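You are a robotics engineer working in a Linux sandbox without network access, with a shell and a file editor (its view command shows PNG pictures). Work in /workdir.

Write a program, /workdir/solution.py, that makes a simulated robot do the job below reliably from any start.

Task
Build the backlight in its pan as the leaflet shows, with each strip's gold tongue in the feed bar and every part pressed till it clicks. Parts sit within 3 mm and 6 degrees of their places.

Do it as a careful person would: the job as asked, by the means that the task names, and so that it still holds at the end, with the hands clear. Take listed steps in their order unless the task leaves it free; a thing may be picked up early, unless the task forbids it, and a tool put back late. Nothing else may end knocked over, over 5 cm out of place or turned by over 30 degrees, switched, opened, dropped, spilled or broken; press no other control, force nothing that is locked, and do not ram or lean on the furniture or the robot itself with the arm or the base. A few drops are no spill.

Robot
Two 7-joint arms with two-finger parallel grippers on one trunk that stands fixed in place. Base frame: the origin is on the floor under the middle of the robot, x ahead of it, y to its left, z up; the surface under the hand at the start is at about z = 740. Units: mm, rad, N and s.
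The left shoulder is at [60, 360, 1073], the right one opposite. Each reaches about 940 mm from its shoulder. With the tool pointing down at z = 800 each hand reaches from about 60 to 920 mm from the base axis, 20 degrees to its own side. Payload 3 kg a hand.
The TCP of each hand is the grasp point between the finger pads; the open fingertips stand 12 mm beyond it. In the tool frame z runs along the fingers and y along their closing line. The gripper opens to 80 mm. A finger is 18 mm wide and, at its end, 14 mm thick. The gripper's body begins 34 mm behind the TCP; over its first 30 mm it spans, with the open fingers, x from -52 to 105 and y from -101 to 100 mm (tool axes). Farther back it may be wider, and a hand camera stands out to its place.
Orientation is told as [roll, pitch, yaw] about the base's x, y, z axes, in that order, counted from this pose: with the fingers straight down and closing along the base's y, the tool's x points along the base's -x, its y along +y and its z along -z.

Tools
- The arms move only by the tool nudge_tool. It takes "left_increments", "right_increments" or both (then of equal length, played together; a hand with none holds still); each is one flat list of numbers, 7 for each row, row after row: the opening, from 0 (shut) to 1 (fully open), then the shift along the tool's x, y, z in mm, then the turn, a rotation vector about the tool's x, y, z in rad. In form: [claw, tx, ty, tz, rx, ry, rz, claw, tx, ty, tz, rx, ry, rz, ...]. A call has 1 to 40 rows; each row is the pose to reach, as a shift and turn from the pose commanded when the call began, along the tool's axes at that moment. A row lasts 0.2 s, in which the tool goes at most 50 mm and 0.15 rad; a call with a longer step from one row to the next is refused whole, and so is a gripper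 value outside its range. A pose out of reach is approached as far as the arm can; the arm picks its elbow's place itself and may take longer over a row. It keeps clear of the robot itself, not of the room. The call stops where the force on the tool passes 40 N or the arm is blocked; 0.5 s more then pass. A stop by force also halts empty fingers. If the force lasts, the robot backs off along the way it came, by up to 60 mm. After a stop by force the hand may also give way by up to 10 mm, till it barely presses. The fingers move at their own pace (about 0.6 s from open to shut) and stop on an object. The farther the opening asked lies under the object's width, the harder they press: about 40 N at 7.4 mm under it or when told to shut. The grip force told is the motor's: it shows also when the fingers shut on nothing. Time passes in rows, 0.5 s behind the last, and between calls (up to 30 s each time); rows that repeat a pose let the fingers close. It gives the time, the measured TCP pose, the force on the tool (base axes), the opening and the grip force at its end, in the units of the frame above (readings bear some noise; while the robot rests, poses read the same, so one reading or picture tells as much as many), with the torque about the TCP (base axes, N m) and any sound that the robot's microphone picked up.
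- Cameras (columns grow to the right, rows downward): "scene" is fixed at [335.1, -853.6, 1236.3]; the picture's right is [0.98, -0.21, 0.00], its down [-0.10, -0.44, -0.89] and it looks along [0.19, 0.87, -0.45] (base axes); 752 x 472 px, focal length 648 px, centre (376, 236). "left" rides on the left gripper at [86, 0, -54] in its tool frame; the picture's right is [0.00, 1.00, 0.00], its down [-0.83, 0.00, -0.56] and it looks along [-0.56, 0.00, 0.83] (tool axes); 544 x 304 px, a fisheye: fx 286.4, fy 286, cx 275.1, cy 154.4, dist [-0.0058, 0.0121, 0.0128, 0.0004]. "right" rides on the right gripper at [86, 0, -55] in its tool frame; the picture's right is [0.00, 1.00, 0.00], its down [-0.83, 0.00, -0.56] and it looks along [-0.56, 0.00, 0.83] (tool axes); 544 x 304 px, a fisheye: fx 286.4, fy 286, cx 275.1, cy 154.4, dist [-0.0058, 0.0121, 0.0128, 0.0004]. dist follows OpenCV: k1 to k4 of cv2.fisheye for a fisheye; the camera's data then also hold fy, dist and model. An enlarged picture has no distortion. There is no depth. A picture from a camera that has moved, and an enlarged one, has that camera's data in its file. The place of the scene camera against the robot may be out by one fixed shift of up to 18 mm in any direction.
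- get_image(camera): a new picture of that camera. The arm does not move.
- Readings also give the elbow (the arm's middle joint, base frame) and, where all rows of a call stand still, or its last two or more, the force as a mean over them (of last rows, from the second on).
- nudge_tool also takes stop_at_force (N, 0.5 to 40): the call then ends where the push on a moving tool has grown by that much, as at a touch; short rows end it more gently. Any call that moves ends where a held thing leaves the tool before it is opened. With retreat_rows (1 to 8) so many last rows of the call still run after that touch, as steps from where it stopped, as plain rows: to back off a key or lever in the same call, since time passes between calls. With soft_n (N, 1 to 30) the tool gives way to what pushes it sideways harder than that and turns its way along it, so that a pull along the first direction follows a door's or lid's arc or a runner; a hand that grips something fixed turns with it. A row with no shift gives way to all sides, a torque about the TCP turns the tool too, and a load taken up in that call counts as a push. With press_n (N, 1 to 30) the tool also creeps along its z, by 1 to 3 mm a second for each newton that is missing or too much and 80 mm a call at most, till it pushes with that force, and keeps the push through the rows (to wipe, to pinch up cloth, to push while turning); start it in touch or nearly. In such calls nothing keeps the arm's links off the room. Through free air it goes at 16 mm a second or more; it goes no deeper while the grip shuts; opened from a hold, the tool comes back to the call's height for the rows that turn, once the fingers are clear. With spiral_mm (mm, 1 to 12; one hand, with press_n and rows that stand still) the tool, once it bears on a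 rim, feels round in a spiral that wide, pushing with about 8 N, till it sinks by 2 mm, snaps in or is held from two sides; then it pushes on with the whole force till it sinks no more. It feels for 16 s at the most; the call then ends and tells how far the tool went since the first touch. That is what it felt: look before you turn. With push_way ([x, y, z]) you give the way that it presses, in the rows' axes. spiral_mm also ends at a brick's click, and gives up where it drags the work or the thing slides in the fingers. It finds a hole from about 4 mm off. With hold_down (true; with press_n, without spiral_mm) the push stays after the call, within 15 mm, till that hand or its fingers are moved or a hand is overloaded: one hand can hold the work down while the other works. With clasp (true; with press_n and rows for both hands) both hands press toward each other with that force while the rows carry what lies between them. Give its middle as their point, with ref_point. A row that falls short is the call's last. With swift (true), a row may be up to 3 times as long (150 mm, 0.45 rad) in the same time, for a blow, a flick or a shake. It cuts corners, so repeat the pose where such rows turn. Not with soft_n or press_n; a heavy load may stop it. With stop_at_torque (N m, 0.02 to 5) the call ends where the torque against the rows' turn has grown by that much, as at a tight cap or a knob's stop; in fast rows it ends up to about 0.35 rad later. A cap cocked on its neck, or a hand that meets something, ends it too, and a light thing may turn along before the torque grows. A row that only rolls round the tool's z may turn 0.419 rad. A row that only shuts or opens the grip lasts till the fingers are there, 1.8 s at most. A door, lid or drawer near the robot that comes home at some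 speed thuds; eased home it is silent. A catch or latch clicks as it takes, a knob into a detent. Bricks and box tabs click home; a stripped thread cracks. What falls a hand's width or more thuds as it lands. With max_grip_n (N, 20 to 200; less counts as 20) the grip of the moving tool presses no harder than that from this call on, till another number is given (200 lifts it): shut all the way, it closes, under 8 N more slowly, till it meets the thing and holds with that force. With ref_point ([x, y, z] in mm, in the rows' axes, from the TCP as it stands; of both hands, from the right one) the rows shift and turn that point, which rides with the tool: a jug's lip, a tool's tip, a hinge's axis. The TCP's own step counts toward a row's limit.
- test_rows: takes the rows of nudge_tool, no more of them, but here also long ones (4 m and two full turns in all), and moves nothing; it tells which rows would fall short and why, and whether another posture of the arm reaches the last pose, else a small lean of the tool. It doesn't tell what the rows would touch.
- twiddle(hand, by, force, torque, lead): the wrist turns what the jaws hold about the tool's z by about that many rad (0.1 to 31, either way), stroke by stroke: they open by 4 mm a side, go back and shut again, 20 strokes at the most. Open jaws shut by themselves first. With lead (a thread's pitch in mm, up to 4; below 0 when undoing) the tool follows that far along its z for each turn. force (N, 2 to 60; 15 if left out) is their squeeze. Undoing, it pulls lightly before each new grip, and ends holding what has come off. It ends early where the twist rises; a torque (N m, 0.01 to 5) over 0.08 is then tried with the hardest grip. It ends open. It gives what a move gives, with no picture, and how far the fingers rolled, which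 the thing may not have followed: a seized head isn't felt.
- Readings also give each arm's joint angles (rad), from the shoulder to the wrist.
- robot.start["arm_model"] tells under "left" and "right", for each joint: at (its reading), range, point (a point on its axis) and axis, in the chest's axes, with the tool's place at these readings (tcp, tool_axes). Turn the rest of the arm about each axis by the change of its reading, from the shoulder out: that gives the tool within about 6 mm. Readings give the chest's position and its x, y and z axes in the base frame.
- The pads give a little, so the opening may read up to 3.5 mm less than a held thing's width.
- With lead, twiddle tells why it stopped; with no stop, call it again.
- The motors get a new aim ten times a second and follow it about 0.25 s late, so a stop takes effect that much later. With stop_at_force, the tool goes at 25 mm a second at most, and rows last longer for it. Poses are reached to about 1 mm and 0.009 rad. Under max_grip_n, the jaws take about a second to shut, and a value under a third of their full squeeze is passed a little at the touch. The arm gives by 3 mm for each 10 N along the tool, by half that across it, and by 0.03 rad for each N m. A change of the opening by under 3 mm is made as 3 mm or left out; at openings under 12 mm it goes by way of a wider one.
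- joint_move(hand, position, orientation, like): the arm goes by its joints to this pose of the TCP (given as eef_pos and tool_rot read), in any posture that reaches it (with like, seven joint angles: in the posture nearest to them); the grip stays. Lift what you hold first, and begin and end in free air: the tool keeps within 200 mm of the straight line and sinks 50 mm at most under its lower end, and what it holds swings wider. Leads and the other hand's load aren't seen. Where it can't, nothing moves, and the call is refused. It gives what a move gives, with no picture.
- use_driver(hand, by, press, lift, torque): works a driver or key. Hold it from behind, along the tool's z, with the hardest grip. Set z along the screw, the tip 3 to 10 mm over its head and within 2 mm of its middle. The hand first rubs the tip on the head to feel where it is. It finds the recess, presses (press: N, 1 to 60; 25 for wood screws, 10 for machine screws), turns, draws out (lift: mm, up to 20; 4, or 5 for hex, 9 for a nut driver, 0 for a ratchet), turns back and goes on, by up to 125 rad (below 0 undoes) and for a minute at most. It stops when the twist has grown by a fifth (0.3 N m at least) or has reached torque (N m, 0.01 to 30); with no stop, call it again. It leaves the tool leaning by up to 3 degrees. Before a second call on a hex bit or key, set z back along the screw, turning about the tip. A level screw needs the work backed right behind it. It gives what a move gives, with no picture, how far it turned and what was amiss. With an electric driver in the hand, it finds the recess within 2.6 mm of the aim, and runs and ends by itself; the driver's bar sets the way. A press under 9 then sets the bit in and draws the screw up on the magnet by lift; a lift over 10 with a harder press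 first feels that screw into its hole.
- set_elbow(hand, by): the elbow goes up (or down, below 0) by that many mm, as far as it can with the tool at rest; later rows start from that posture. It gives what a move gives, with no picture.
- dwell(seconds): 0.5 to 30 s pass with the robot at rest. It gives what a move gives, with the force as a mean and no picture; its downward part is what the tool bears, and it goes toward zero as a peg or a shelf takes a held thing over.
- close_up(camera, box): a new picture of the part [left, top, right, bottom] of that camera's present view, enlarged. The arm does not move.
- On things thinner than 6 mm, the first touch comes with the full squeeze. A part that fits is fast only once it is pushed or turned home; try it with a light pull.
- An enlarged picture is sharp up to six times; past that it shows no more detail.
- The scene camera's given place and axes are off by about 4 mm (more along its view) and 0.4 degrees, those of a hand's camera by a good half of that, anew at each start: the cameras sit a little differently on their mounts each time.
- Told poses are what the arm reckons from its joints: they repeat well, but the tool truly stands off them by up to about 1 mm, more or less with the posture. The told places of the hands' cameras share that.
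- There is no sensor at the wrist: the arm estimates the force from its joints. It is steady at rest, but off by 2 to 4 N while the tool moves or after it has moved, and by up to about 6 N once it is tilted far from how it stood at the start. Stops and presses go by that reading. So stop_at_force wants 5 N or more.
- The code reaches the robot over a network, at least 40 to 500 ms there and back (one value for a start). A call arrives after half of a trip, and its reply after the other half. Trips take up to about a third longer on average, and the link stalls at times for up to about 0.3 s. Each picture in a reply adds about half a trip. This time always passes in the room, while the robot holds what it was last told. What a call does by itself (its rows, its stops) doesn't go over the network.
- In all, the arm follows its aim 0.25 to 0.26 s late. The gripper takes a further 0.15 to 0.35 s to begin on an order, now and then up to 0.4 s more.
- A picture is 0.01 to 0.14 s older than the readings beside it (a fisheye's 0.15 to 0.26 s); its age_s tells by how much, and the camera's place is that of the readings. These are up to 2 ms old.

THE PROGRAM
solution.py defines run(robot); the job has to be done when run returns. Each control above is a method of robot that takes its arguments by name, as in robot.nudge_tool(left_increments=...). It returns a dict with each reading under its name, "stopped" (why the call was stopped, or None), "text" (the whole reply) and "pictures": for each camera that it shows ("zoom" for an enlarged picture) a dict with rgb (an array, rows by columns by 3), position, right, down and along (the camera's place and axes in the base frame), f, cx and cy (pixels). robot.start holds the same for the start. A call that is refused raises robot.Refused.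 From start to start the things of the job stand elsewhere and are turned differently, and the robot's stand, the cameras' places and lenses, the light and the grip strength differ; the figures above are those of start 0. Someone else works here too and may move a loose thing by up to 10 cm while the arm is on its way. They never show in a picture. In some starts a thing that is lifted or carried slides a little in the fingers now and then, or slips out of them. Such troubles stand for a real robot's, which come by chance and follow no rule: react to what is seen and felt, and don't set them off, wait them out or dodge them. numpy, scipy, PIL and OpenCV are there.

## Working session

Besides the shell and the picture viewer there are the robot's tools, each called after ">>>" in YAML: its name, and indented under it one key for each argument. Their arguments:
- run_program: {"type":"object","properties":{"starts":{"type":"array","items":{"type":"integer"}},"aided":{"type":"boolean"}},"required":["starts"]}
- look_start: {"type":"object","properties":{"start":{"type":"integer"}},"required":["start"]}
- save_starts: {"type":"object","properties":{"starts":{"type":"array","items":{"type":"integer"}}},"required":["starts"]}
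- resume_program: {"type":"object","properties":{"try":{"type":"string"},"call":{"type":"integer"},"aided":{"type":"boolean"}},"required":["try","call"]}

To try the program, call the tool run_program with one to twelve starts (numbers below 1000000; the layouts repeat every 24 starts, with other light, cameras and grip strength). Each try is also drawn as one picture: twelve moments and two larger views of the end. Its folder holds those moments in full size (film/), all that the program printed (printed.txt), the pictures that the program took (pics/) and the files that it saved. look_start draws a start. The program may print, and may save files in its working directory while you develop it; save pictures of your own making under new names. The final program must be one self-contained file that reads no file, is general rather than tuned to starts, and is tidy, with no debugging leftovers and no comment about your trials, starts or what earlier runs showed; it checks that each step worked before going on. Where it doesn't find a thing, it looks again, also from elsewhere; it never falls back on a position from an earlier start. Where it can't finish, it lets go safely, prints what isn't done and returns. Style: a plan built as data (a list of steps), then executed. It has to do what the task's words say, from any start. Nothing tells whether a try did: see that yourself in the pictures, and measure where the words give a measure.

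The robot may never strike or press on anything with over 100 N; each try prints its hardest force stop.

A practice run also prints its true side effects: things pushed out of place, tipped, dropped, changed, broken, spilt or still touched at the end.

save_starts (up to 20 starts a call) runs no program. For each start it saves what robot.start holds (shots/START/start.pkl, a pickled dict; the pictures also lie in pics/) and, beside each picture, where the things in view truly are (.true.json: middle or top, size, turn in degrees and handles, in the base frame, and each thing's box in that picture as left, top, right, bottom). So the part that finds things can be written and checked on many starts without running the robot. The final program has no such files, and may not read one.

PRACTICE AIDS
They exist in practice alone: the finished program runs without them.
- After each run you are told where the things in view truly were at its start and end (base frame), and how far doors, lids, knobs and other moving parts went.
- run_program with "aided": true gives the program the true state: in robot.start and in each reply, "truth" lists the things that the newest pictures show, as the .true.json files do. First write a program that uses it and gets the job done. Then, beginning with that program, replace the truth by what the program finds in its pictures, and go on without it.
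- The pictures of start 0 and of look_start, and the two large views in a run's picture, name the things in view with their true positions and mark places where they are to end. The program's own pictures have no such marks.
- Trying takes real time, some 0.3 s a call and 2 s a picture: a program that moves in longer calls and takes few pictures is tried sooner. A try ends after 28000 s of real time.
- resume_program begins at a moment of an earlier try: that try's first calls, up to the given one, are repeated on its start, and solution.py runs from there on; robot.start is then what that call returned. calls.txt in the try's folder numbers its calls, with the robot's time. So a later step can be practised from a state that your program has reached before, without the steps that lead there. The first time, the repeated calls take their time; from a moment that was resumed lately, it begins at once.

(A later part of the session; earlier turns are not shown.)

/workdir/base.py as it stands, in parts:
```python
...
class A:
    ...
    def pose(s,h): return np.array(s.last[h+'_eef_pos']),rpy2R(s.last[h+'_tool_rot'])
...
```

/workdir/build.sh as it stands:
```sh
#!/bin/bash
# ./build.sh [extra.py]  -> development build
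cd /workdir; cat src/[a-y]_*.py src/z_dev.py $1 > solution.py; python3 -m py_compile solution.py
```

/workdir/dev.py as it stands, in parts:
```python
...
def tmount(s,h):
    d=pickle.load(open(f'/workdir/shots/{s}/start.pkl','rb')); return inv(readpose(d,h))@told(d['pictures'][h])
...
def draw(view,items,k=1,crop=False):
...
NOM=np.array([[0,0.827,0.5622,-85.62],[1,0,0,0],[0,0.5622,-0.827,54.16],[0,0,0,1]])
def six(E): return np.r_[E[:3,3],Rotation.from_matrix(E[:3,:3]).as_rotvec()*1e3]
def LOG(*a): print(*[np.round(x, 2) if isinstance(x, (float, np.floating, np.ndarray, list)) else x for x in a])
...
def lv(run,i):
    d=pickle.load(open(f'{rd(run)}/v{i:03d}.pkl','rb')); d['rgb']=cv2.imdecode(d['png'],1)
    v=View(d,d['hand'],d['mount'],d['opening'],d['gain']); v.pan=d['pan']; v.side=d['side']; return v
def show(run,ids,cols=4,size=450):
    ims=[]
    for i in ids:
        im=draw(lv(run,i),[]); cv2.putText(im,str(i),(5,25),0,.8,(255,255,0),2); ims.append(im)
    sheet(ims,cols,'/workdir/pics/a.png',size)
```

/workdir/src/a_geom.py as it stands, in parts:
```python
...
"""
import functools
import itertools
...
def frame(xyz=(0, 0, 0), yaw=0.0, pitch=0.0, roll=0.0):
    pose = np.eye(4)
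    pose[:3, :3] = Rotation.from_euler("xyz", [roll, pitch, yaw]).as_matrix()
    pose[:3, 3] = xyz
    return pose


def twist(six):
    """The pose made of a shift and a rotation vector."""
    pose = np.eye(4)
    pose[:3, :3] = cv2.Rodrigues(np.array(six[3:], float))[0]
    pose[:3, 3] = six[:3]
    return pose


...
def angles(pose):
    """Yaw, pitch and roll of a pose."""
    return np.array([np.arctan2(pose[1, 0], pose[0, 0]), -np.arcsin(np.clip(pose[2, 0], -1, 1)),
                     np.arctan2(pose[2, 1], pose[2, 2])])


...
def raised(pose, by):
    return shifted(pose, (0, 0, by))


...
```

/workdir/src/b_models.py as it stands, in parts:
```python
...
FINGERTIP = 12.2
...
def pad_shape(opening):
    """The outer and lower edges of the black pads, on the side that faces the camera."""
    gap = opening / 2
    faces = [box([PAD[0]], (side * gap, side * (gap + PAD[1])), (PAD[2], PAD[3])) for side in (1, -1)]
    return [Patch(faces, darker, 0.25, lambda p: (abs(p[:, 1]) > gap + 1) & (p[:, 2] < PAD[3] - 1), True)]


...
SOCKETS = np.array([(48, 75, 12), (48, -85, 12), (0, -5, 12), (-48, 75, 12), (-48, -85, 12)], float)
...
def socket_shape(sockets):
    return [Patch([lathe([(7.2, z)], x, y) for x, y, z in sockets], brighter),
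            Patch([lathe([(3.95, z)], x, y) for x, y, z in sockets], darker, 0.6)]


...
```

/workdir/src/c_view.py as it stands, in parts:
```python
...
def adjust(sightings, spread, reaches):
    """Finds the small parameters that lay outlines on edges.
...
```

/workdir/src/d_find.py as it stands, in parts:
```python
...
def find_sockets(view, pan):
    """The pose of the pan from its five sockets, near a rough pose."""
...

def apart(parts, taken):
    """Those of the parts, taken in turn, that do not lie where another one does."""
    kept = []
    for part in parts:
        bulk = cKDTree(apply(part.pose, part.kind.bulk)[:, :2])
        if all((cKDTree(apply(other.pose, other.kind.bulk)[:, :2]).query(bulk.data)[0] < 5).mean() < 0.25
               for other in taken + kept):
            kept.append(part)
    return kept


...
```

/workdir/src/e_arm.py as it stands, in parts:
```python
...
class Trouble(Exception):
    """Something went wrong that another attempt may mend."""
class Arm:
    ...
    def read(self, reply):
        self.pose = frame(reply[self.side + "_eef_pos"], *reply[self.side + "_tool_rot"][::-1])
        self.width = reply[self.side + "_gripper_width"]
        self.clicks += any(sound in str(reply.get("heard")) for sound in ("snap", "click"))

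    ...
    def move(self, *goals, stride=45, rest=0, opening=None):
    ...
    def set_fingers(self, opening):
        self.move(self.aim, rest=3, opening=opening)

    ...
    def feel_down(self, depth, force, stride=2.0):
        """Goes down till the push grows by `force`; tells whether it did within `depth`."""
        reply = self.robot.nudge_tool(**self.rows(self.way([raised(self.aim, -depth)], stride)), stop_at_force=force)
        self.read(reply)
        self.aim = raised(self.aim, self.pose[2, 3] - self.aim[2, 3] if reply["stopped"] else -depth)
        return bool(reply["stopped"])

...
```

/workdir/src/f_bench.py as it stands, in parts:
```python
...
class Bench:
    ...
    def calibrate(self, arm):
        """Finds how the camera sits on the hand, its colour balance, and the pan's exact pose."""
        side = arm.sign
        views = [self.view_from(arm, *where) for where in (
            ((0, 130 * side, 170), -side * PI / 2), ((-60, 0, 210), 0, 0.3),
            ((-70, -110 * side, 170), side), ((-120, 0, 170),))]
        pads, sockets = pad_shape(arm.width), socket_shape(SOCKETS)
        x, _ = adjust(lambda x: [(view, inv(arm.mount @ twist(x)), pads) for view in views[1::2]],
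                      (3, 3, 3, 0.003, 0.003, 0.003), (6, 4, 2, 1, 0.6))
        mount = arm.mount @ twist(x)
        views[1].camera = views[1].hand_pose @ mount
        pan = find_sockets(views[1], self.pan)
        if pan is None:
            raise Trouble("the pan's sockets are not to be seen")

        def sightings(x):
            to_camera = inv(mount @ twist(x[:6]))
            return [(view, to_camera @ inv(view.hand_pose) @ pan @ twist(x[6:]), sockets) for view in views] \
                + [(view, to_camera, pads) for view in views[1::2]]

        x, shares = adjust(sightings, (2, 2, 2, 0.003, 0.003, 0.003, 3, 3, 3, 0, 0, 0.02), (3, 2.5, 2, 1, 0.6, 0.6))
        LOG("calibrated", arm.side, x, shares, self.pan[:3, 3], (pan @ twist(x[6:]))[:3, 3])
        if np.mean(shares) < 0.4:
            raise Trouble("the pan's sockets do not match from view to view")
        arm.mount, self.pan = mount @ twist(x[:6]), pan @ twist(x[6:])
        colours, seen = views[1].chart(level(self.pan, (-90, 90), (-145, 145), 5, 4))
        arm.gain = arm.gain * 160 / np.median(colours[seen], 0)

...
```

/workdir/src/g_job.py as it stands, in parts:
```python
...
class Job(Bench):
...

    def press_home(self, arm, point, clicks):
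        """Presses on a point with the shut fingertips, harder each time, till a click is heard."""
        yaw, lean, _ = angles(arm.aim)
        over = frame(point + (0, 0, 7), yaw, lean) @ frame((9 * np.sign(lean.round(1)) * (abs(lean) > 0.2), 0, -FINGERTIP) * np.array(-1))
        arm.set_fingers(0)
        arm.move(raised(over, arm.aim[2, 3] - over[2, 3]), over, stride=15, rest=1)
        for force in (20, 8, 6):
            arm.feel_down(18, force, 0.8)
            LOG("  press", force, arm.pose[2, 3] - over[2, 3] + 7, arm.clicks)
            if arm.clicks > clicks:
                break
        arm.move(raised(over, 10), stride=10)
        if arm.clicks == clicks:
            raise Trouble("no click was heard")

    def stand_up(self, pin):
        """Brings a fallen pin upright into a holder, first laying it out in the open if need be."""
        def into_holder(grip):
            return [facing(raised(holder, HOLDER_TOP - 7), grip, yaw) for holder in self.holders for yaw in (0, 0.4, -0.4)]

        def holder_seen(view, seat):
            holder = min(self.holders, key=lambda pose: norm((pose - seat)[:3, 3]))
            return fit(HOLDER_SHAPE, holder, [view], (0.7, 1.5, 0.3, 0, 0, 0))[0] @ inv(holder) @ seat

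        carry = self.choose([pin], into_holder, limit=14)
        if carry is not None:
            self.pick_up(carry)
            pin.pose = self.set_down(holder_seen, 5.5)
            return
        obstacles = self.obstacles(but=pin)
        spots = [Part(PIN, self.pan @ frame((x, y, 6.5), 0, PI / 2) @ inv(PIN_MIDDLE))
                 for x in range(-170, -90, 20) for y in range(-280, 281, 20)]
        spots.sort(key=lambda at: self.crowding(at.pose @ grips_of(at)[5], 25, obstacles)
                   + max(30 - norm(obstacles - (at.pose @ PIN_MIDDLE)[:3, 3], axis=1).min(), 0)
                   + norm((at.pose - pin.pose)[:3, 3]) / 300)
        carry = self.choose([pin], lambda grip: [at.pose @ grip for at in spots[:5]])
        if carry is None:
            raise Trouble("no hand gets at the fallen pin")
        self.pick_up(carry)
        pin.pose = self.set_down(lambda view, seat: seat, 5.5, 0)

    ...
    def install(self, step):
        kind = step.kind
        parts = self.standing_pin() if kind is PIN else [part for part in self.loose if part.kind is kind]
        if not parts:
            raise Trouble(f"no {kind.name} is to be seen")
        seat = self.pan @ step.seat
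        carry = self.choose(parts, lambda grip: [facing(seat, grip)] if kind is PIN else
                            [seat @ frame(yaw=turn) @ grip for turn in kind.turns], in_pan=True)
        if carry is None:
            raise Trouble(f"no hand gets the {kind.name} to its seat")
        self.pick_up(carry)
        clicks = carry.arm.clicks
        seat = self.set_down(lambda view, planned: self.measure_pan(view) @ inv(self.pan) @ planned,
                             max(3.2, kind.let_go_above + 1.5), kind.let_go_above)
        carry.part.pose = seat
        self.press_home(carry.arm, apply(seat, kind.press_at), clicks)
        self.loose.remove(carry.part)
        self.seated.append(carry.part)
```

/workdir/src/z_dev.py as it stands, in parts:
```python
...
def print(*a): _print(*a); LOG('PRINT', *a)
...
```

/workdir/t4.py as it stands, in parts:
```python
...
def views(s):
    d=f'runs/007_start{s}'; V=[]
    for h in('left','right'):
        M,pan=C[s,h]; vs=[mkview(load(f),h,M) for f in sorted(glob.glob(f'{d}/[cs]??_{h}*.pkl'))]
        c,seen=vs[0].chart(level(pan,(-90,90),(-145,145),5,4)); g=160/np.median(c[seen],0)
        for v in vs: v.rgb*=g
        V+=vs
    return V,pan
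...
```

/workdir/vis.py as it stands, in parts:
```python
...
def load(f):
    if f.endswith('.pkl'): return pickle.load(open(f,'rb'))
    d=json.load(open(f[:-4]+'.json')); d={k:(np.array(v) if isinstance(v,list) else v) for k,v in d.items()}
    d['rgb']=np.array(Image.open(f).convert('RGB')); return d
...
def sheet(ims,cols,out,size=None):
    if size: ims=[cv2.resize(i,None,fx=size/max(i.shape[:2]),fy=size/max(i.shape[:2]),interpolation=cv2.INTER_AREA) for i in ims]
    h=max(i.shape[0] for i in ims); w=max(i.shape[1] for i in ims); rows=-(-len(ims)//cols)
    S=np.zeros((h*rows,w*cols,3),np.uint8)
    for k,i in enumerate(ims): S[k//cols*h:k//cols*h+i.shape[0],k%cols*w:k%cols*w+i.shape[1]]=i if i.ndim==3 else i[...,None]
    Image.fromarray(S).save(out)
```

>>> run_program:
  starts: [15,10,9,2]

```text
start 15: the program ran to its end; ended at 332 s after 181 calls; force stops 0; side effects: none; picture: runs/013_start15/film.png
truly, at the start (base frame, mm): green feed bar middle [419.0, 40.0, 769.0], turned 0.0 degrees; short light strip middle [589.0, 104.0, 768.0], turned 0.0 degrees; short light strip middle [589.0, 150.0, 768.0], turned -180.0 degrees; short light strip middle [589.0, 196.0, 768.0], turned 0.0 degrees; short light strip middle [589.0, -284.0, 768.0], turned -180.0 degrees; white support pin middle [384.0, -214.0, 763.0], turned -179.0 degrees; white support pin middle [411.0, -205.0, 763.0], turned -87.0 degrees; white support pin middle [456.0, -384.0, 763.0], turned 126.0 degrees; white support pin middle [434.0, -83.0, 763.0], turned 38.0 degrees; white support pin middle [461.0, -234.0, 763.0], turned 136.0 degrees; black end rail middle [587.0, -332.0, 758.0], turned -90.0 degrees; black end rail middle [587.0, -378.0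, 758.0], turned -90.0 degrees; screen care caddy middle [602.0, 335.0, 755.0], turned -90.0 degrees; backlight pan middle [585.0, -90.0, 765.0], turned -90.0 degrees; green polish jar middle [422.0, 262.0, 769.0], turned -90.0 degrees; red screen brush middle [418.0, 322.0, 785.0], turned -90.0 degrees
truly, at the end (base frame, mm): green feed bar middle [586.0, 37.0, 765.0], turned -90.0 degrees; short light strip middle [562.0, -91.0, 769.0], turned -90.0 degrees; short light strip middle [658.0, -91.0, 768.0], turned -90.0 degrees; short light strip middle [610.0, -91.0, 768.0], turned -90.0 degrees; short light strip middle [590.0, -285.0, 768.0], turned 180.0 degrees; white support pin middle [384.0, -214.0, 763.0], turned -179.0 degrees; white support pin middle [411.0, -205.0, 763.0], turned -87.0 degrees; white support pin middle [456.0, -384.0, 763.0], turned 126.0 degrees; white support pin middle [434.0, -83.0, 763.0], turned 38.0 degrees; white support pin middle [461.0, -234.0, 763.0], turned 136.0 degrees; black end rail middle [587.0, -332.0, 758.0], turned -90.0 degrees; black end rail middle [587.0, -378.0, 758.0], turned -90.0 degrees; blue screen spray middle [422.0, -440.0, 795.0], turned -90.0 degrees; yellow swab tube middle [418.0, -498.0, 780.0], turned -90.0 degrees; red screen brush middle [418.0, 322.0, 785.0], turned -90.0 degrees; grey replacement remote middle [487.0, 555.0, 749.0], turned 2.0 degrees
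light strip at (-24, -2) of the pan: no click was heard
light strip at (-24, -2) of the pan: the light strip does not go into its seat
seated 3 real 414 cpu 25

start 10: the program ran to its end; ended at 302 s after 176 calls; force stops 0; side effects: none; picture: runs/013_start10/film.png
truly, at the start (base frame, mm): green feed bar middle [369.0, 40.0, 769.0], turned 0.0 degrees; short light strip middle [539.0, 104.0, 768.0], turned 0.0 degrees; short light strip middle [539.0, 150.0, 768.0], turned 180.0 degrees; short light strip middle [539.0, 196.0, 768.0], turned 0.0 degrees; short light strip middle [539.0, -284.0, 768.0], turned 180.0 degrees; white support pin middle [404.0, -93.0, 763.0], turned -139.0 degrees; white support pin middle [397.0, -192.0, 763.0], turned -164.0 degrees; white support pin middle [343.0, -230.0, 763.0], turned 123.0 degrees; white support pin middle [340.0, -94.0, 763.0], turned 116.0 degrees; white support pin middle [390.0, -119.0, 758.0], turned 113.0 degrees; black end rail middle [537.0, -332.0, 758.0], turned -90.0 degrees; black end rail middle [537.0, -378.0, 758.0], turned -90.0 degrees; screen care caddy middle [552.0, 335.0, 755.0], turned -90.0 degrees; caddy leaflet middle [797.0, 440.0, 873.0], turned -90.0 degrees; backlight leaflet middle [782.0, -90.0, 885.0], turned -90.0 degrees; green polish jar middle [372.0, 262.0, 769.0], turned -90.0 degrees
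truly, at the end (base frame, mm): green feed bar middle [536.0, 36.0, 765.0], turned -90.0 degrees; short light strip middle [512.0, -91.0, 769.0], turned -90.0 degrees; short light strip middle [608.0, -92.0, 768.0], turned -90.0 degrees; short light strip middle [560.0, -92.0, 768.0], turned -90.0 degrees; short light strip middle [540.0, -284.0, 768.0], turned 180.0 degrees; white support pin middle [404.0, -93.0, 763.0], turned -139.0 degrees; white support pin middle [397.0, -192.0, 763.0], turned -164.0 degrees; white support pin middle [343.0, -230.0, 763.0], turned 123.0 degrees; white support pin middle [340.0, -94.0, 763.0], turned 116.0 degrees; white support pin middle [390.0, -119.0, 759.0], turned 113.0 degrees; black end rail middle [537.0, -332.0, 758.0], turned -90.0 degrees; black end rail middle [537.0, -378.0, 758.0], turned -90.0 degrees; blue screen spray middle [372.0, -440.0, 795.0], turned -90.0 degrees; yellow swab tube middle [368.0, -498.0, 780.0], turned -90.0 degrees; red screen brush middle [368.0, 322.0, 785.0], turned -90.0 degrees; grey replacement remote middle [437.0, 555.0, 749.0], turned 2.0 degrees
light strip at (-24, -2) of the pan: no click was heard
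light strip at (-24, -2) of the pan: the light strip does not go into its seat
seated 3 real 355 cpu 24

start 9: the program ran to its end; ended at 342 s after 181 calls; force stops 0; side effects: none; picture: runs/013_start9/film.png
truly, at the start (base frame, mm): green feed bar middle [519.0, 190.0, 769.0], turned 0.0 degrees; short light strip middle [689.0, 254.0, 768.0], turned 0.0 degrees; short light strip middle [689.0, 300.0, 768.0], turned -180.0 degrees; short light strip middle [689.0, 346.0, 768.0], turned 0.0 degrees; short light strip middle [689.0, -134.0, 768.0], turned -180.0 degrees; white support pin middle [554.0, -37.0, 763.0], turned 97.0 degrees; white support pin middle [546.0, -83.0, 763.0], turned -39.0 degrees; white support pin middle [488.0, 25.0, 763.0], turned -128.0 degrees; white support pin middle [536.0, -188.0, 763.0], turned 77.0 degrees; white support pin middle [565.0, -221.0, 763.0], turned -11.0 degrees; black end rail middle [685.0, -172.0, 758.0], turned 84.0 degrees; black end rail middle [696.0, -228.0, 758.0], turned -94.0 degrees; blue screen spray middle [522.0, -290.0, 795.0], turned -90.0 degrees; yellow swab tube middle [518.0, -348.0, 780.0], turned -90.0 degrees; green polish jar middle [522.0, 412.0, 769.0], turned -90.0 degrees; red screen brush middle [518.0, 472.0, 785.0], turned -90.0 degrees
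truly, at the end (base frame, mm): green feed bar middle [686.0, 187.0, 765.0], turned 90.0 degrees; short light strip middle [662.0, 59.0, 769.0], turned -90.0 degrees; short light strip middle [710.0, 59.0, 768.0], turned -90.0 degrees; short light strip middle [758.0, 59.0, 768.0], turned -90.0 degrees; short light strip middle [686.0, -132.0, 768.0], turned -180.0 degrees; white support pin middle [554.0, -37.0, 763.0], turned 97.0 degrees; white support pin middle [546.0, -83.0, 763.0], turned -39.0 degrees; white support pin middle [488.0, 25.0, 763.0], turned -128.0 degrees; white support pin middle [536.0, -188.0, 763.0], turned 77.0 degrees; white support pin middle [565.0, -221.0, 763.0], turned -11.0 degrees; black end rail middle [685.0, -172.0, 758.0], turned 84.0 degrees; black end rail middle [696.0, -228.0, 758.0], turned -94.0 degrees; red screen brush middle [518.0, 472.0, 785.0], turned -90.0 degrees; green polish jar middle [522.0, 412.0, 769.0], turned -90.0 degrees; yellow swab tube middle [518.0, -348.0, 780.0], turned -90.0 degrees; blue screen spray middle [522.0, -290.0, 795.0], turned -90.0 degrees
light strip at (-24, -2) of the pan: no click was heard
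light strip at (-24, -2) of the pan: the light strip does not go into its seat
seated 3 real 424 cpu 24

start 2: the program ran to its end; ended at 301 s after 156 calls; force stops 0; side effects: none; picture: runs/013_start2/film.png
truly, at the start (base frame, mm): green feed bar middle [319.0, 40.0, 769.0], turned 0.0 degrees; short light strip middle [489.0, 104.0, 768.0], turned 0.0 degrees; short light strip middle [489.0, 150.0, 768.0], turned -180.0 degrees; short light strip middle [489.0, 196.0, 768.0], turned 0.0 degrees; short light strip middle [489.0, -284.0, 768.0], turned -180.0 degrees; white support pin middle [288.0, -9.0, 763.0], turned -94.0 degrees; white support pin middle [359.0, -244.0, 763.0], turned -108.0 degrees; white support pin middle [375.0, -360.0, 763.0], turned 87.0 degrees; white support pin middle [350.0, -144.0, 763.0], turned 156.0 degrees; white support pin middle [266.0, -224.0, 746.0], turned 88.0 degrees; black end rail middle [487.0, -332.0, 758.0], turned -90.0 degrees; black end rail middle [565.0, -369.0, 758.0], turned 94.0 degrees; backlight leaflet middle [732.0, -90.0, 885.0], turned -90.0 degrees; backlight pan middle [485.0, -90.0, 765.0], turned -90.0 degrees; screen care caddy middle [502.0, 335.0, 755.0], turned -90.0 degrees; green job board middle [557.0, -90.0, 752.0], turned -90.0 degrees
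truly, at the end (base frame, mm): green feed bar middle [486.0, 37.0, 765.0], turned -90.0 degrees; short light strip middle [489.0, 104.0, 768.0], turned 0.0 degrees; short light strip middle [558.0, -91.0, 768.0], turned -90.0 degrees; short light strip middle [510.0, -91.0, 769.0], turned -90.0 degrees; short light strip middle [488.0, -284.0, 768.0], turned -179.0 degrees; white support pin middle [288.0, -9.0, 763.0], turned -94.0 degrees; white support pin middle [359.0, -244.0, 763.0], turned -108.0 degrees; white support pin middle [375.0, -360.0, 763.0], turned 87.0 degrees; white support pin middle [350.0, -144.0, 763.0], turned 156.0 degrees; white support pin middle [266.0, -224.0, 746.0], turned 88.0 degrees; black end rail middle [487.0, -332.0, 758.0], turned -90.0 degrees; black end rail middle [565.0, -369.0, 758.0], turned 94.0 degrees; blue screen spray middle [322.0, -440.0, 795.0], turned -90.0 degrees; yellow swab tube middle [318.0, -498.0, 780.0], turned -90.0 degrees; red screen brush middle [318.0, 322.0, 785.0], turned -90.0 degrees; grey replacement remote middle [387.0, 555.0, 749.0], turned 2.0 degrees
light strip at (24, -2) of the pan: no click was heard
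light strip at (24, -2) of the pan: the light strip does not go into its seat
seated 2 real 347 cpu 25
```

```bash
cd /workdir
for s in 2 9; do grep -v "calib\|settled" runs/013_start$s/log.txt | tr -s ' ' | cut -c1-120 | head -$((s==2?26:34)); done
```

```text
[v15 c34] feed bar at (0, 126) of the pan
[v15 c34] option 0.65 right [-165.54 130.2 22.2 1.57 -0. ] [ 0. 126. 18.1 0. -0. ]
[v16 c37] pre [ 0.02 0.11 0.51 -0.09 -0.17 14.23] 0.98
[v16 c40] gripped 16.8 [-0.08 -0.4 -0.64 -3.9 5.18 -4. ]
[v17 c43] hold [ 0.36 -0.26 -0.12 -1.26 -2.27 4.13] 0.76
[v17 c43] pan [ 0.87 -1.07 0.46 0. 0. 3.82] 0.8
[v17 c45] down [ 0.03 0.61 3.28 -0.25 -2.28 -1.15] 0
[v17 c50] press 20 -1.14 1
[v17 c51] light strip at (72, -2) of the pan
[v17 c51] option 1.07 right [ 22.63 240.04 21.2 0. -0. ] [72. 16. 20.7 1.57 -0. ]
[v18 c54] pre [-0.17 -0.79 0.72 -0.1 -0.29 11.14] 1.0
[v18 c58] gripped 14.8 [0.56 0.1 0.44 2.11 0.3 4.21]
[v19 c61] hold [-0.27 -0.23 -0.02 -0.68 -3.39 12.63] 1.0
[v19 c61] pan [ 0.65 0.2 0.11 0. 0. 10.59] 0.8
[v19 c63] down [ 0.8 -0.28 2.84 1.34 -2.38 3.79] 1
[v19 c68] press 20 0.79 2
[v19 c69] light strip at (24, -2) of the pan
[v19 c70] option 1.46 left [-13.38 286.08 21.2 0. -0. ] [24. 16. 20.7 -1.57 -0. ]
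[v20 c73] pre [ 0.02 0.13 0.29 -0.02 1.39 -0.43] 0.74
[v20 c78] gripped 14.8 [-0.1 0.06 0. 3.98 3.39 1.13]
[v21 c81] hold [-0.32 0.02 -0.07 0.21 2.48 0.84] 0.99
[v21 c81] pan [ 0.48 0.53 -0.04 0. 0. -3.33] 0.9
[v21 c86] down [0.26 0.54 2.03 5.21 0.48 0.5 ] 0
[v21 c91] press 20 1.69 0
[v21 c92] press 8 1.59 0
[v21 c93] press 6 1.59 0
[v15 c34] feed bar at (0, 126) of the pan
[v15 c35] option 0.95 left [-165.61 130.34 22.2 -1.57 -0. ] [ -0. 126. 18.1 0. -0. ]
[v16 c38] pre [0.05 0.21 0.26 0.17 1.09 2. ] 0.93
[v16 c42] gripped 16.8 [ 0.33 0.25 -0.47 1.18 -1.91 2.58]
[v17 c45] hold [ 0.39 0.04 -0.15 -0.09 -6.19 1.11] 0.7
[v17 c45] pan [ 0.1 0.35 0.01 0. 0. -0.66] 0.73
[v17 c48] down [ 0.1 -0.11 2.82 -0.08 -3.19 -1.91] 0
[v17 c53] press 20 -0.1 1
[v17 c54] light strip at (72, -2) of the pan
[v17 c54] option 2.54 left [-13.21 285.92 21.2 0. -0. ] [72. 16. 20.7 -1.57 -0. ]
[v18 c57] pre [ 0.41 -0.15 0.41 -0. 1.76 -0.15] 0.79
[v18 c60] gripped 14.7 [ 0.33 0.25 -0.29 4.02 -3.23 5.57]
[v19 c63] hold [-0.17 -0.06 -0.18 0.51 2.09 2.15] 0.98
[v19 c63] pan [ 0.12 0.46 0.37 0. 0. -1.56] 0.78
[v19 c68] down [ 0.02 -0.33 1.54 4.5 0.09 -1.17] 1
[v19 c73] press 20 -0.06 2
[v19 c74] light strip at (24, -2) of the pan
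[v19 c74] option 1.78 left [ 22.77 239.87 21.2 -3.14 -0. ] [24. 16. 20.7 -1.57 -0. ]
[v20 c77] pre [-0.41 0.11 0.27 -0.03 1.15 -1.8 ] 0.76
[v20 c81] gripped 14.7 [-0.35 -0.5 -0.46 -0.03 1.15 1.68]
[v21 c84] hold [ 0.13 0.01 0.22 0.3 -0.02 3.12] 0.94
[v21 c84] pan [ 0.34 0.61 -0.09 0. 0. -3.86] 0.91
[v21 c89] down [-0.02 0.41 1.7 0.31 -3.02 4.09] 2
[v21 c94] press 20 0.22 3
[v21 c95] light strip at (-24, -2) of the pan
[v21 c95] option 4.71 left [-13.23 193.83 21.2 0. -0. ] [-24. 16. 20.7 -1.57 -0. ]
[v22 c98] pre [ 0.51 -0.23 0.49 0.03 1.16 -1.13] 0.76
[v22 c102] gripped 14.7 [ 0.1 -0.57 0.52 2.02 -5.84 -0.41]
[v23 c105] hold [-0.08 0.06 0.1 -0.36 2.46 1.77] 0.96
[v23 c105] pan [ 0.64 0.76 -0.12 0. 0. -2.55] 0.93
[v23 c110] down [ 0.15 0.36 2.71 1.64 -2.54 0.44] 3
[v23 c115] press 20 2.65 3
[v23 c116] press 8 2.65 3
[v23 c117] press 6 2.65 3
```

```bash
cd /workdir && cat > t5.py <<'E'
from dev import *
C=pickle.load(open('cal.pkl','rb')); ims=[]
for r,s in (('011',2),('013_2',2),('013_9',9),('013_10',10),('013_15',15)):
  for i in (10,15):
    v=lv(r,i); M=inv(v.hand_pose)@v.camera
    print(r,v.side,six(M@inv(NOM)),six(C[s,v.side][0]@inv(NOM)),six(tmount(s,v.side)@inv(NOM)))
    if r=='013_2':
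        im=draw(v,[(v.hand_pose,pad_shape(v.opening))],8,True); ims+=[im[:,:400],im[:,-400:]]
sheet(ims,4,'pics/a.png')
E
python3 t5.py
```

```text
011 left [ 0.02  1.13 -2.36  0.91  2.13  3.53] [ 0.05  1.15 -2.32  0.68  0.95  3.1 ] [-1.   -0.09  0.11  0.38  0.36  1.09]
011 right [-0.04  0.89  4.43 -1.83  4.54  7.5 ] [ 0.02  1.12  3.93 -0.03  4.23 -1.4 ] [-0.82  1.1  -0.42  0.09  0.72 -0.83]
013_2 left [ 0.06  1.13 -2.35  0.86  1.99  3.28] [ 0.05  1.15 -2.32  0.68  0.95  3.1 ] [-1.   -0.09  0.11  0.38  0.36  1.09]
013_2 right [ 0.05  0.82  4.62 -2.61  4.61 11.17] [ 0.02  1.12  3.93 -0.03  4.23 -1.4 ] [-0.82  1.1  -0.42  0.09  0.72 -0.83]
013_9 left [-0.11  0.47 -1.64  2.34  1.66 -0.91] [-0.22  0.51 -1.6   1.53  2.19 -1.44] [ 0.78 -0.1   0.27 -0.97  0.86  0.66]
013_9 right [ 0.56 -0.33 -0.27 -0.64  1.32  4.37] [ 0.44 -0.35 -0.16 -0.42  1.47  4.92] [ 0.82 -1.06 -0.45 -0.27 -0.14 -0.26]
013_10 left [-1.51  1.07  2.96  3.76  2.11 -1.7 ] [-1.67  1.08  3.09  3.02  1.52 -1.24] [-0.78  0.09  0.39 -0.17  1.8   0.01]
013_10 right [-0.88 -1.44  2.58 -0.63  1.12  1.06] [-0.83 -1.4   2.57 -1.2   0.9   0.75] [-0.49  1.44 -0.32 -0.07  1.89 -0.62]
013_15 left [-2.89 -0.44  1.12  1.57  2.32 -3.68] [-2.87 -0.48  1.1   3.58  0.82 -0.99] [ 0.18 -0.76  0.33 -0.98 -1.08 -0.98]
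013_15 right [-1.39  2.86  4.01  0.71 -3.01  1.81] [-1.63  2.86  3.08  0.58 -4.37  2.75] [-0.63 -1.1  -0.08 -0.9  -0.94 -1.35]
```

View /workdir/pics/a.png

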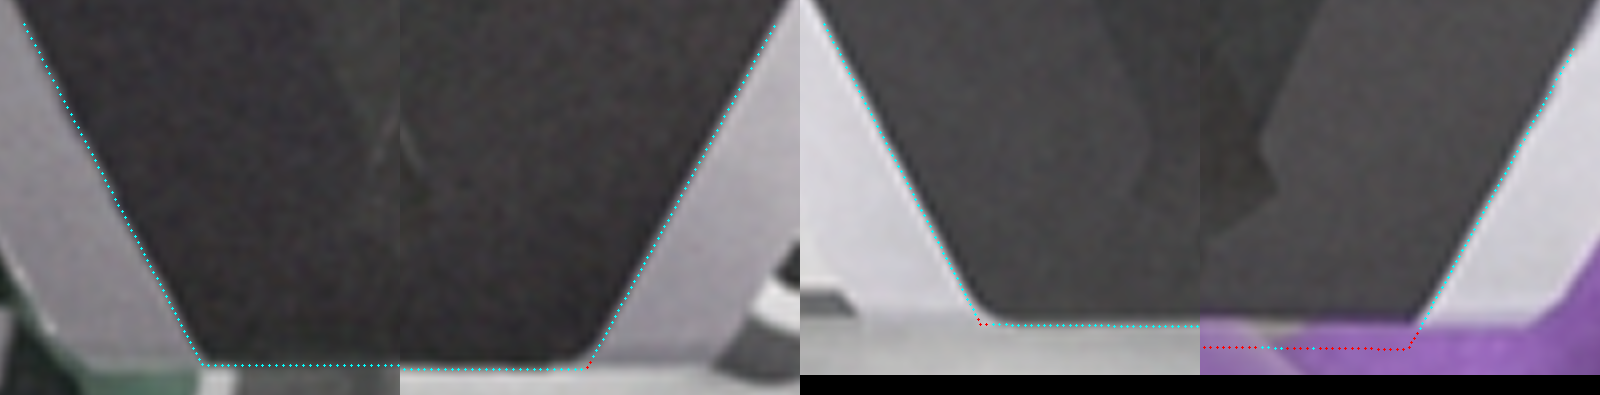

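```bash
cd /workdir && python3 - <<'E'
s=open('src/f_bench.py').read()
a=s.index("        pads, sockets = pad_shape"); b=s.index("        colours, seen = views[1].chart")
s=s[:a]+'''        found = calibration(views, arm.mount, self.pan)
        if found is None:
            raise Trouble("the pan's sockets are not to be seen")
        arm.mount, self.pan = found
'''+s[b:]
open('src/f_bench.py','w').write(s)
s=open('src/d_find.py').read()
s=s.replace('''def apart(''','''def calibration(views, mount, pan):
    """The camera's pose on the hand and the pan's pose that agree with the pads and sockets as seen."""
    fingers = copy.copy(views[0])
    fingers.rgb = np.max([view.rgb for view in views], 0)
    pads, sockets = pad_shape(fingers.opening), socket_shape(SOCKETS)
    x, _ = adjust(lambda x: [(fingers, inv(mount @ frame(x)), pads)], (3, 3, 3), (6, 4, 2, 1))
    mount = mount @ frame(x)
    views[1].camera = views[1].hand_pose @ mount
    pan = find_sockets(views[1], pan)
    if pan is None:
        return None

    def sightings(x):
        to_camera = inv(mount @ twist(x[:6]))
        return [(view, to_camera @ inv(view.hand_pose) @ pan @ twist(x[6:]), sockets) for view in views] \\
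            + [(fingers, to_camera, pads)]

    x, shares = adjust(sightings, (2, 2, 2, 0.002, 0.002, 0.002, 3, 3, 3, 0, 0, 0.02), (2.5, 2, 1, 0.6, 0.6))
    LOG("calibrated", x, shares, (pan @ twist(x[6:]))[:3, 3])
    return (mount @ twist(x[:6]), pan @ twist(x[6:])) if np.mean(shares[:-1]) > 0.35 else None


def apart(''')
open('src/d_find.py','w').write(s)
s=open('src/a_geom.py').read()
s=s.replace("import functools","import copy\nimport functools")
open('src/a_geom.py','w').write(s)
s=open('src/b_models.py').read()
s=s.replace("darker, 0.25, lambda","darker, 0.15, lambda")
open('src/b_models.py','w').write(s)
s=open('src/g_job.py').read()
a=s.index("    def press_home"); b=s.index("    def stand_up")
s=s[:a]+'''    def press_home(self, arm, point, clicks):
        """Presses on a point with the shut fingertips, harder each time, till a click is heard."""
        yaw, lean, _ = angles(arm.aim)
        lean, edge = (lean, 7) if lean < -0.2 else (0, 0)
        over = frame(point + (0, 0, 7), yaw, lean) @ frame((edge, 0, FINGERTIP))
        arm.set_fingers(0)
        arm.move(raised(over, arm.aim[2, 3] - over[2, 3]), over, stride=15, rest=1)
        for force in (24, 30, 35):
            arm.feel_down(20, force, 0.8)
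            LOG("  press", force, arm.pose[2, 3] - over[2, 3] + 7, arm.clicks)
            arm.move(over, stride=10)
            if arm.clicks > clicks:
                return
        raise Trouble("no click was heard")

'''+s[b:]
s=s.replace("max(3.2, kind.let_go_above + 1.5)","4.5")
open('src/g_job.py','w').write(s)
E
cat > t5.py <<'E'
from dev import *
import dev; dev.LOG=lambda *a:0
C=pickle.load(open('cal.pkl','rb')); ims=[]
for r,s in (('011',2),('013_2',2),('013_9',9),('013_10',10),('013_15',15)):
  for i in (2,6):
    V=[lv(r,i+k) for k in range(4)]; v=V[0]; M,pan=calibration(V,inv(v.hand_pose)@v.camera,v.pan)
    print(r,v.side,six(M@inv(NOM)),six(C[s,v.side][0]@inv(NOM)),six(pan))
E
python3 t5.py; ./build.sh; grep -A12 "no click" runs/013_start9/log.txt | head -5; grep "press\|down" runs/013_start1[05]/log.txt | cut -d: -f2 | tr -s ' ' | head -12
```

```text
011 right [-0.02  1.07  4.01 -0.15  4.   -1.11] [ 0.02  1.12  3.93 -0.03  4.23 -1.4 ] [484.85 -89.82 752.06   0.     0.     1.29]
011 left [ 0.05  1.15 -2.33  0.81  2.08  2.8 ] [ 0.05  1.15 -2.32  0.68  0.95  3.1 ] [484.99 -90.   752.29   0.     0.     1.01]
013_2 right [ 0.    1.07  4.01 -0.2   3.67 -1.17] [ 0.02  1.12  3.93 -0.03  4.23 -1.4 ] [484.9  -89.84 752.09   0.     0.     0.37]
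013_2 left [ 0.03  1.16 -2.3   0.83  1.72  2.61] [ 0.05  1.15 -2.32  0.68  0.95  3.1 ] [484.84 -89.9  752.3    0.     0.     0.81]
013_9 right [ 0.53 -0.34 -0.23 -0.25  1.09  3.09] [ 0.44 -0.35 -0.16 -0.42  1.47  4.92] [685.45  59.77 753.01   0.     0.    -1.21]
013_9 left [-0.09  0.45 -1.64  2.24  1.66 -0.4 ] [-0.22  0.51 -1.6   1.53  2.19 -1.44] [684.89  59.99 751.72   0.     0.     2.25]
013_10 right [-0.86 -1.44  2.66 -0.8   1.29  1.43] [-0.83 -1.4   2.57 -1.2   0.9   0.75] [534.82 -90.21 752.04   0.     0.    -1.55]
013_10 left [-1.49  1.05  3.05  3.33  2.3  -0.36] [-1.67  1.08  3.09  3.02  1.52 -1.24] [535.17 -89.79 751.95   0.     0.     0.25]
013_15 right [-1.31  2.88  3.04  0.56 -3.01  1.26] [-1.63  2.86  3.08  0.58 -4.37  2.75] [585.03 -89.7  752.1    0.     0.    -2.21]
013_15 left [-2.94 -0.44  1.15  1.27  1.75 -2.84] [-2.87 -0.48  1.1   3.58  0.82 -0.99] [585.06 -89.64 752.13   0.     0.     1.22]
[v23 c118] PRINT light strip at (-24, -2) of the pan: no click was heard
[v29 c131]   option 5.67 right [  22.63 -194.07   21.2    -0.     -0.  ] [-24.    16.    20.7    1.57  -0.  ]
[v30 c134]   pre [-0.2   0.    1.3   0.01 -1.85  0.83] 0.88
[v30 c137]   gripped 14.7 [-0.03 -0.39 -0.05 -1.01  3.85 -0.2 ]
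[v31 c140]   hold [-0.1   0.02  0.21 -0.24 -1.48 -1.48] 0.96
[v17 c48] down [ 0.5 0.18 2.73 1.75 0.51 -5.73] 0
[v17 c53] press 20 0.82 1
[v19 c65] down [ 0.21 -0.22 1.86 -5.02 -4.89 -2.04] 1
[v19 c70] press 20 0.49 2
[v21 c86] down [ 0.6 0.63 1.58 -0.17 -0.01 0.24] 0
[v21 c91] press 20 0.54 1
[v23 c109] down [ 0.07 -0.16 1.83 -1.58 1.7 -5.26] 1
[v23 c114] press 20 1.6 1
[v23 c115] press 8 1.6 1
[v23 c116] press 6 1.6 1
[v31 c142] down [ 0.35 -0.28 9.82 -6.84 -2.45 0.75] 2
[v32 c146] down [ 0.25 0.09 10.13 2.3 -2.85 1.45] 2
```

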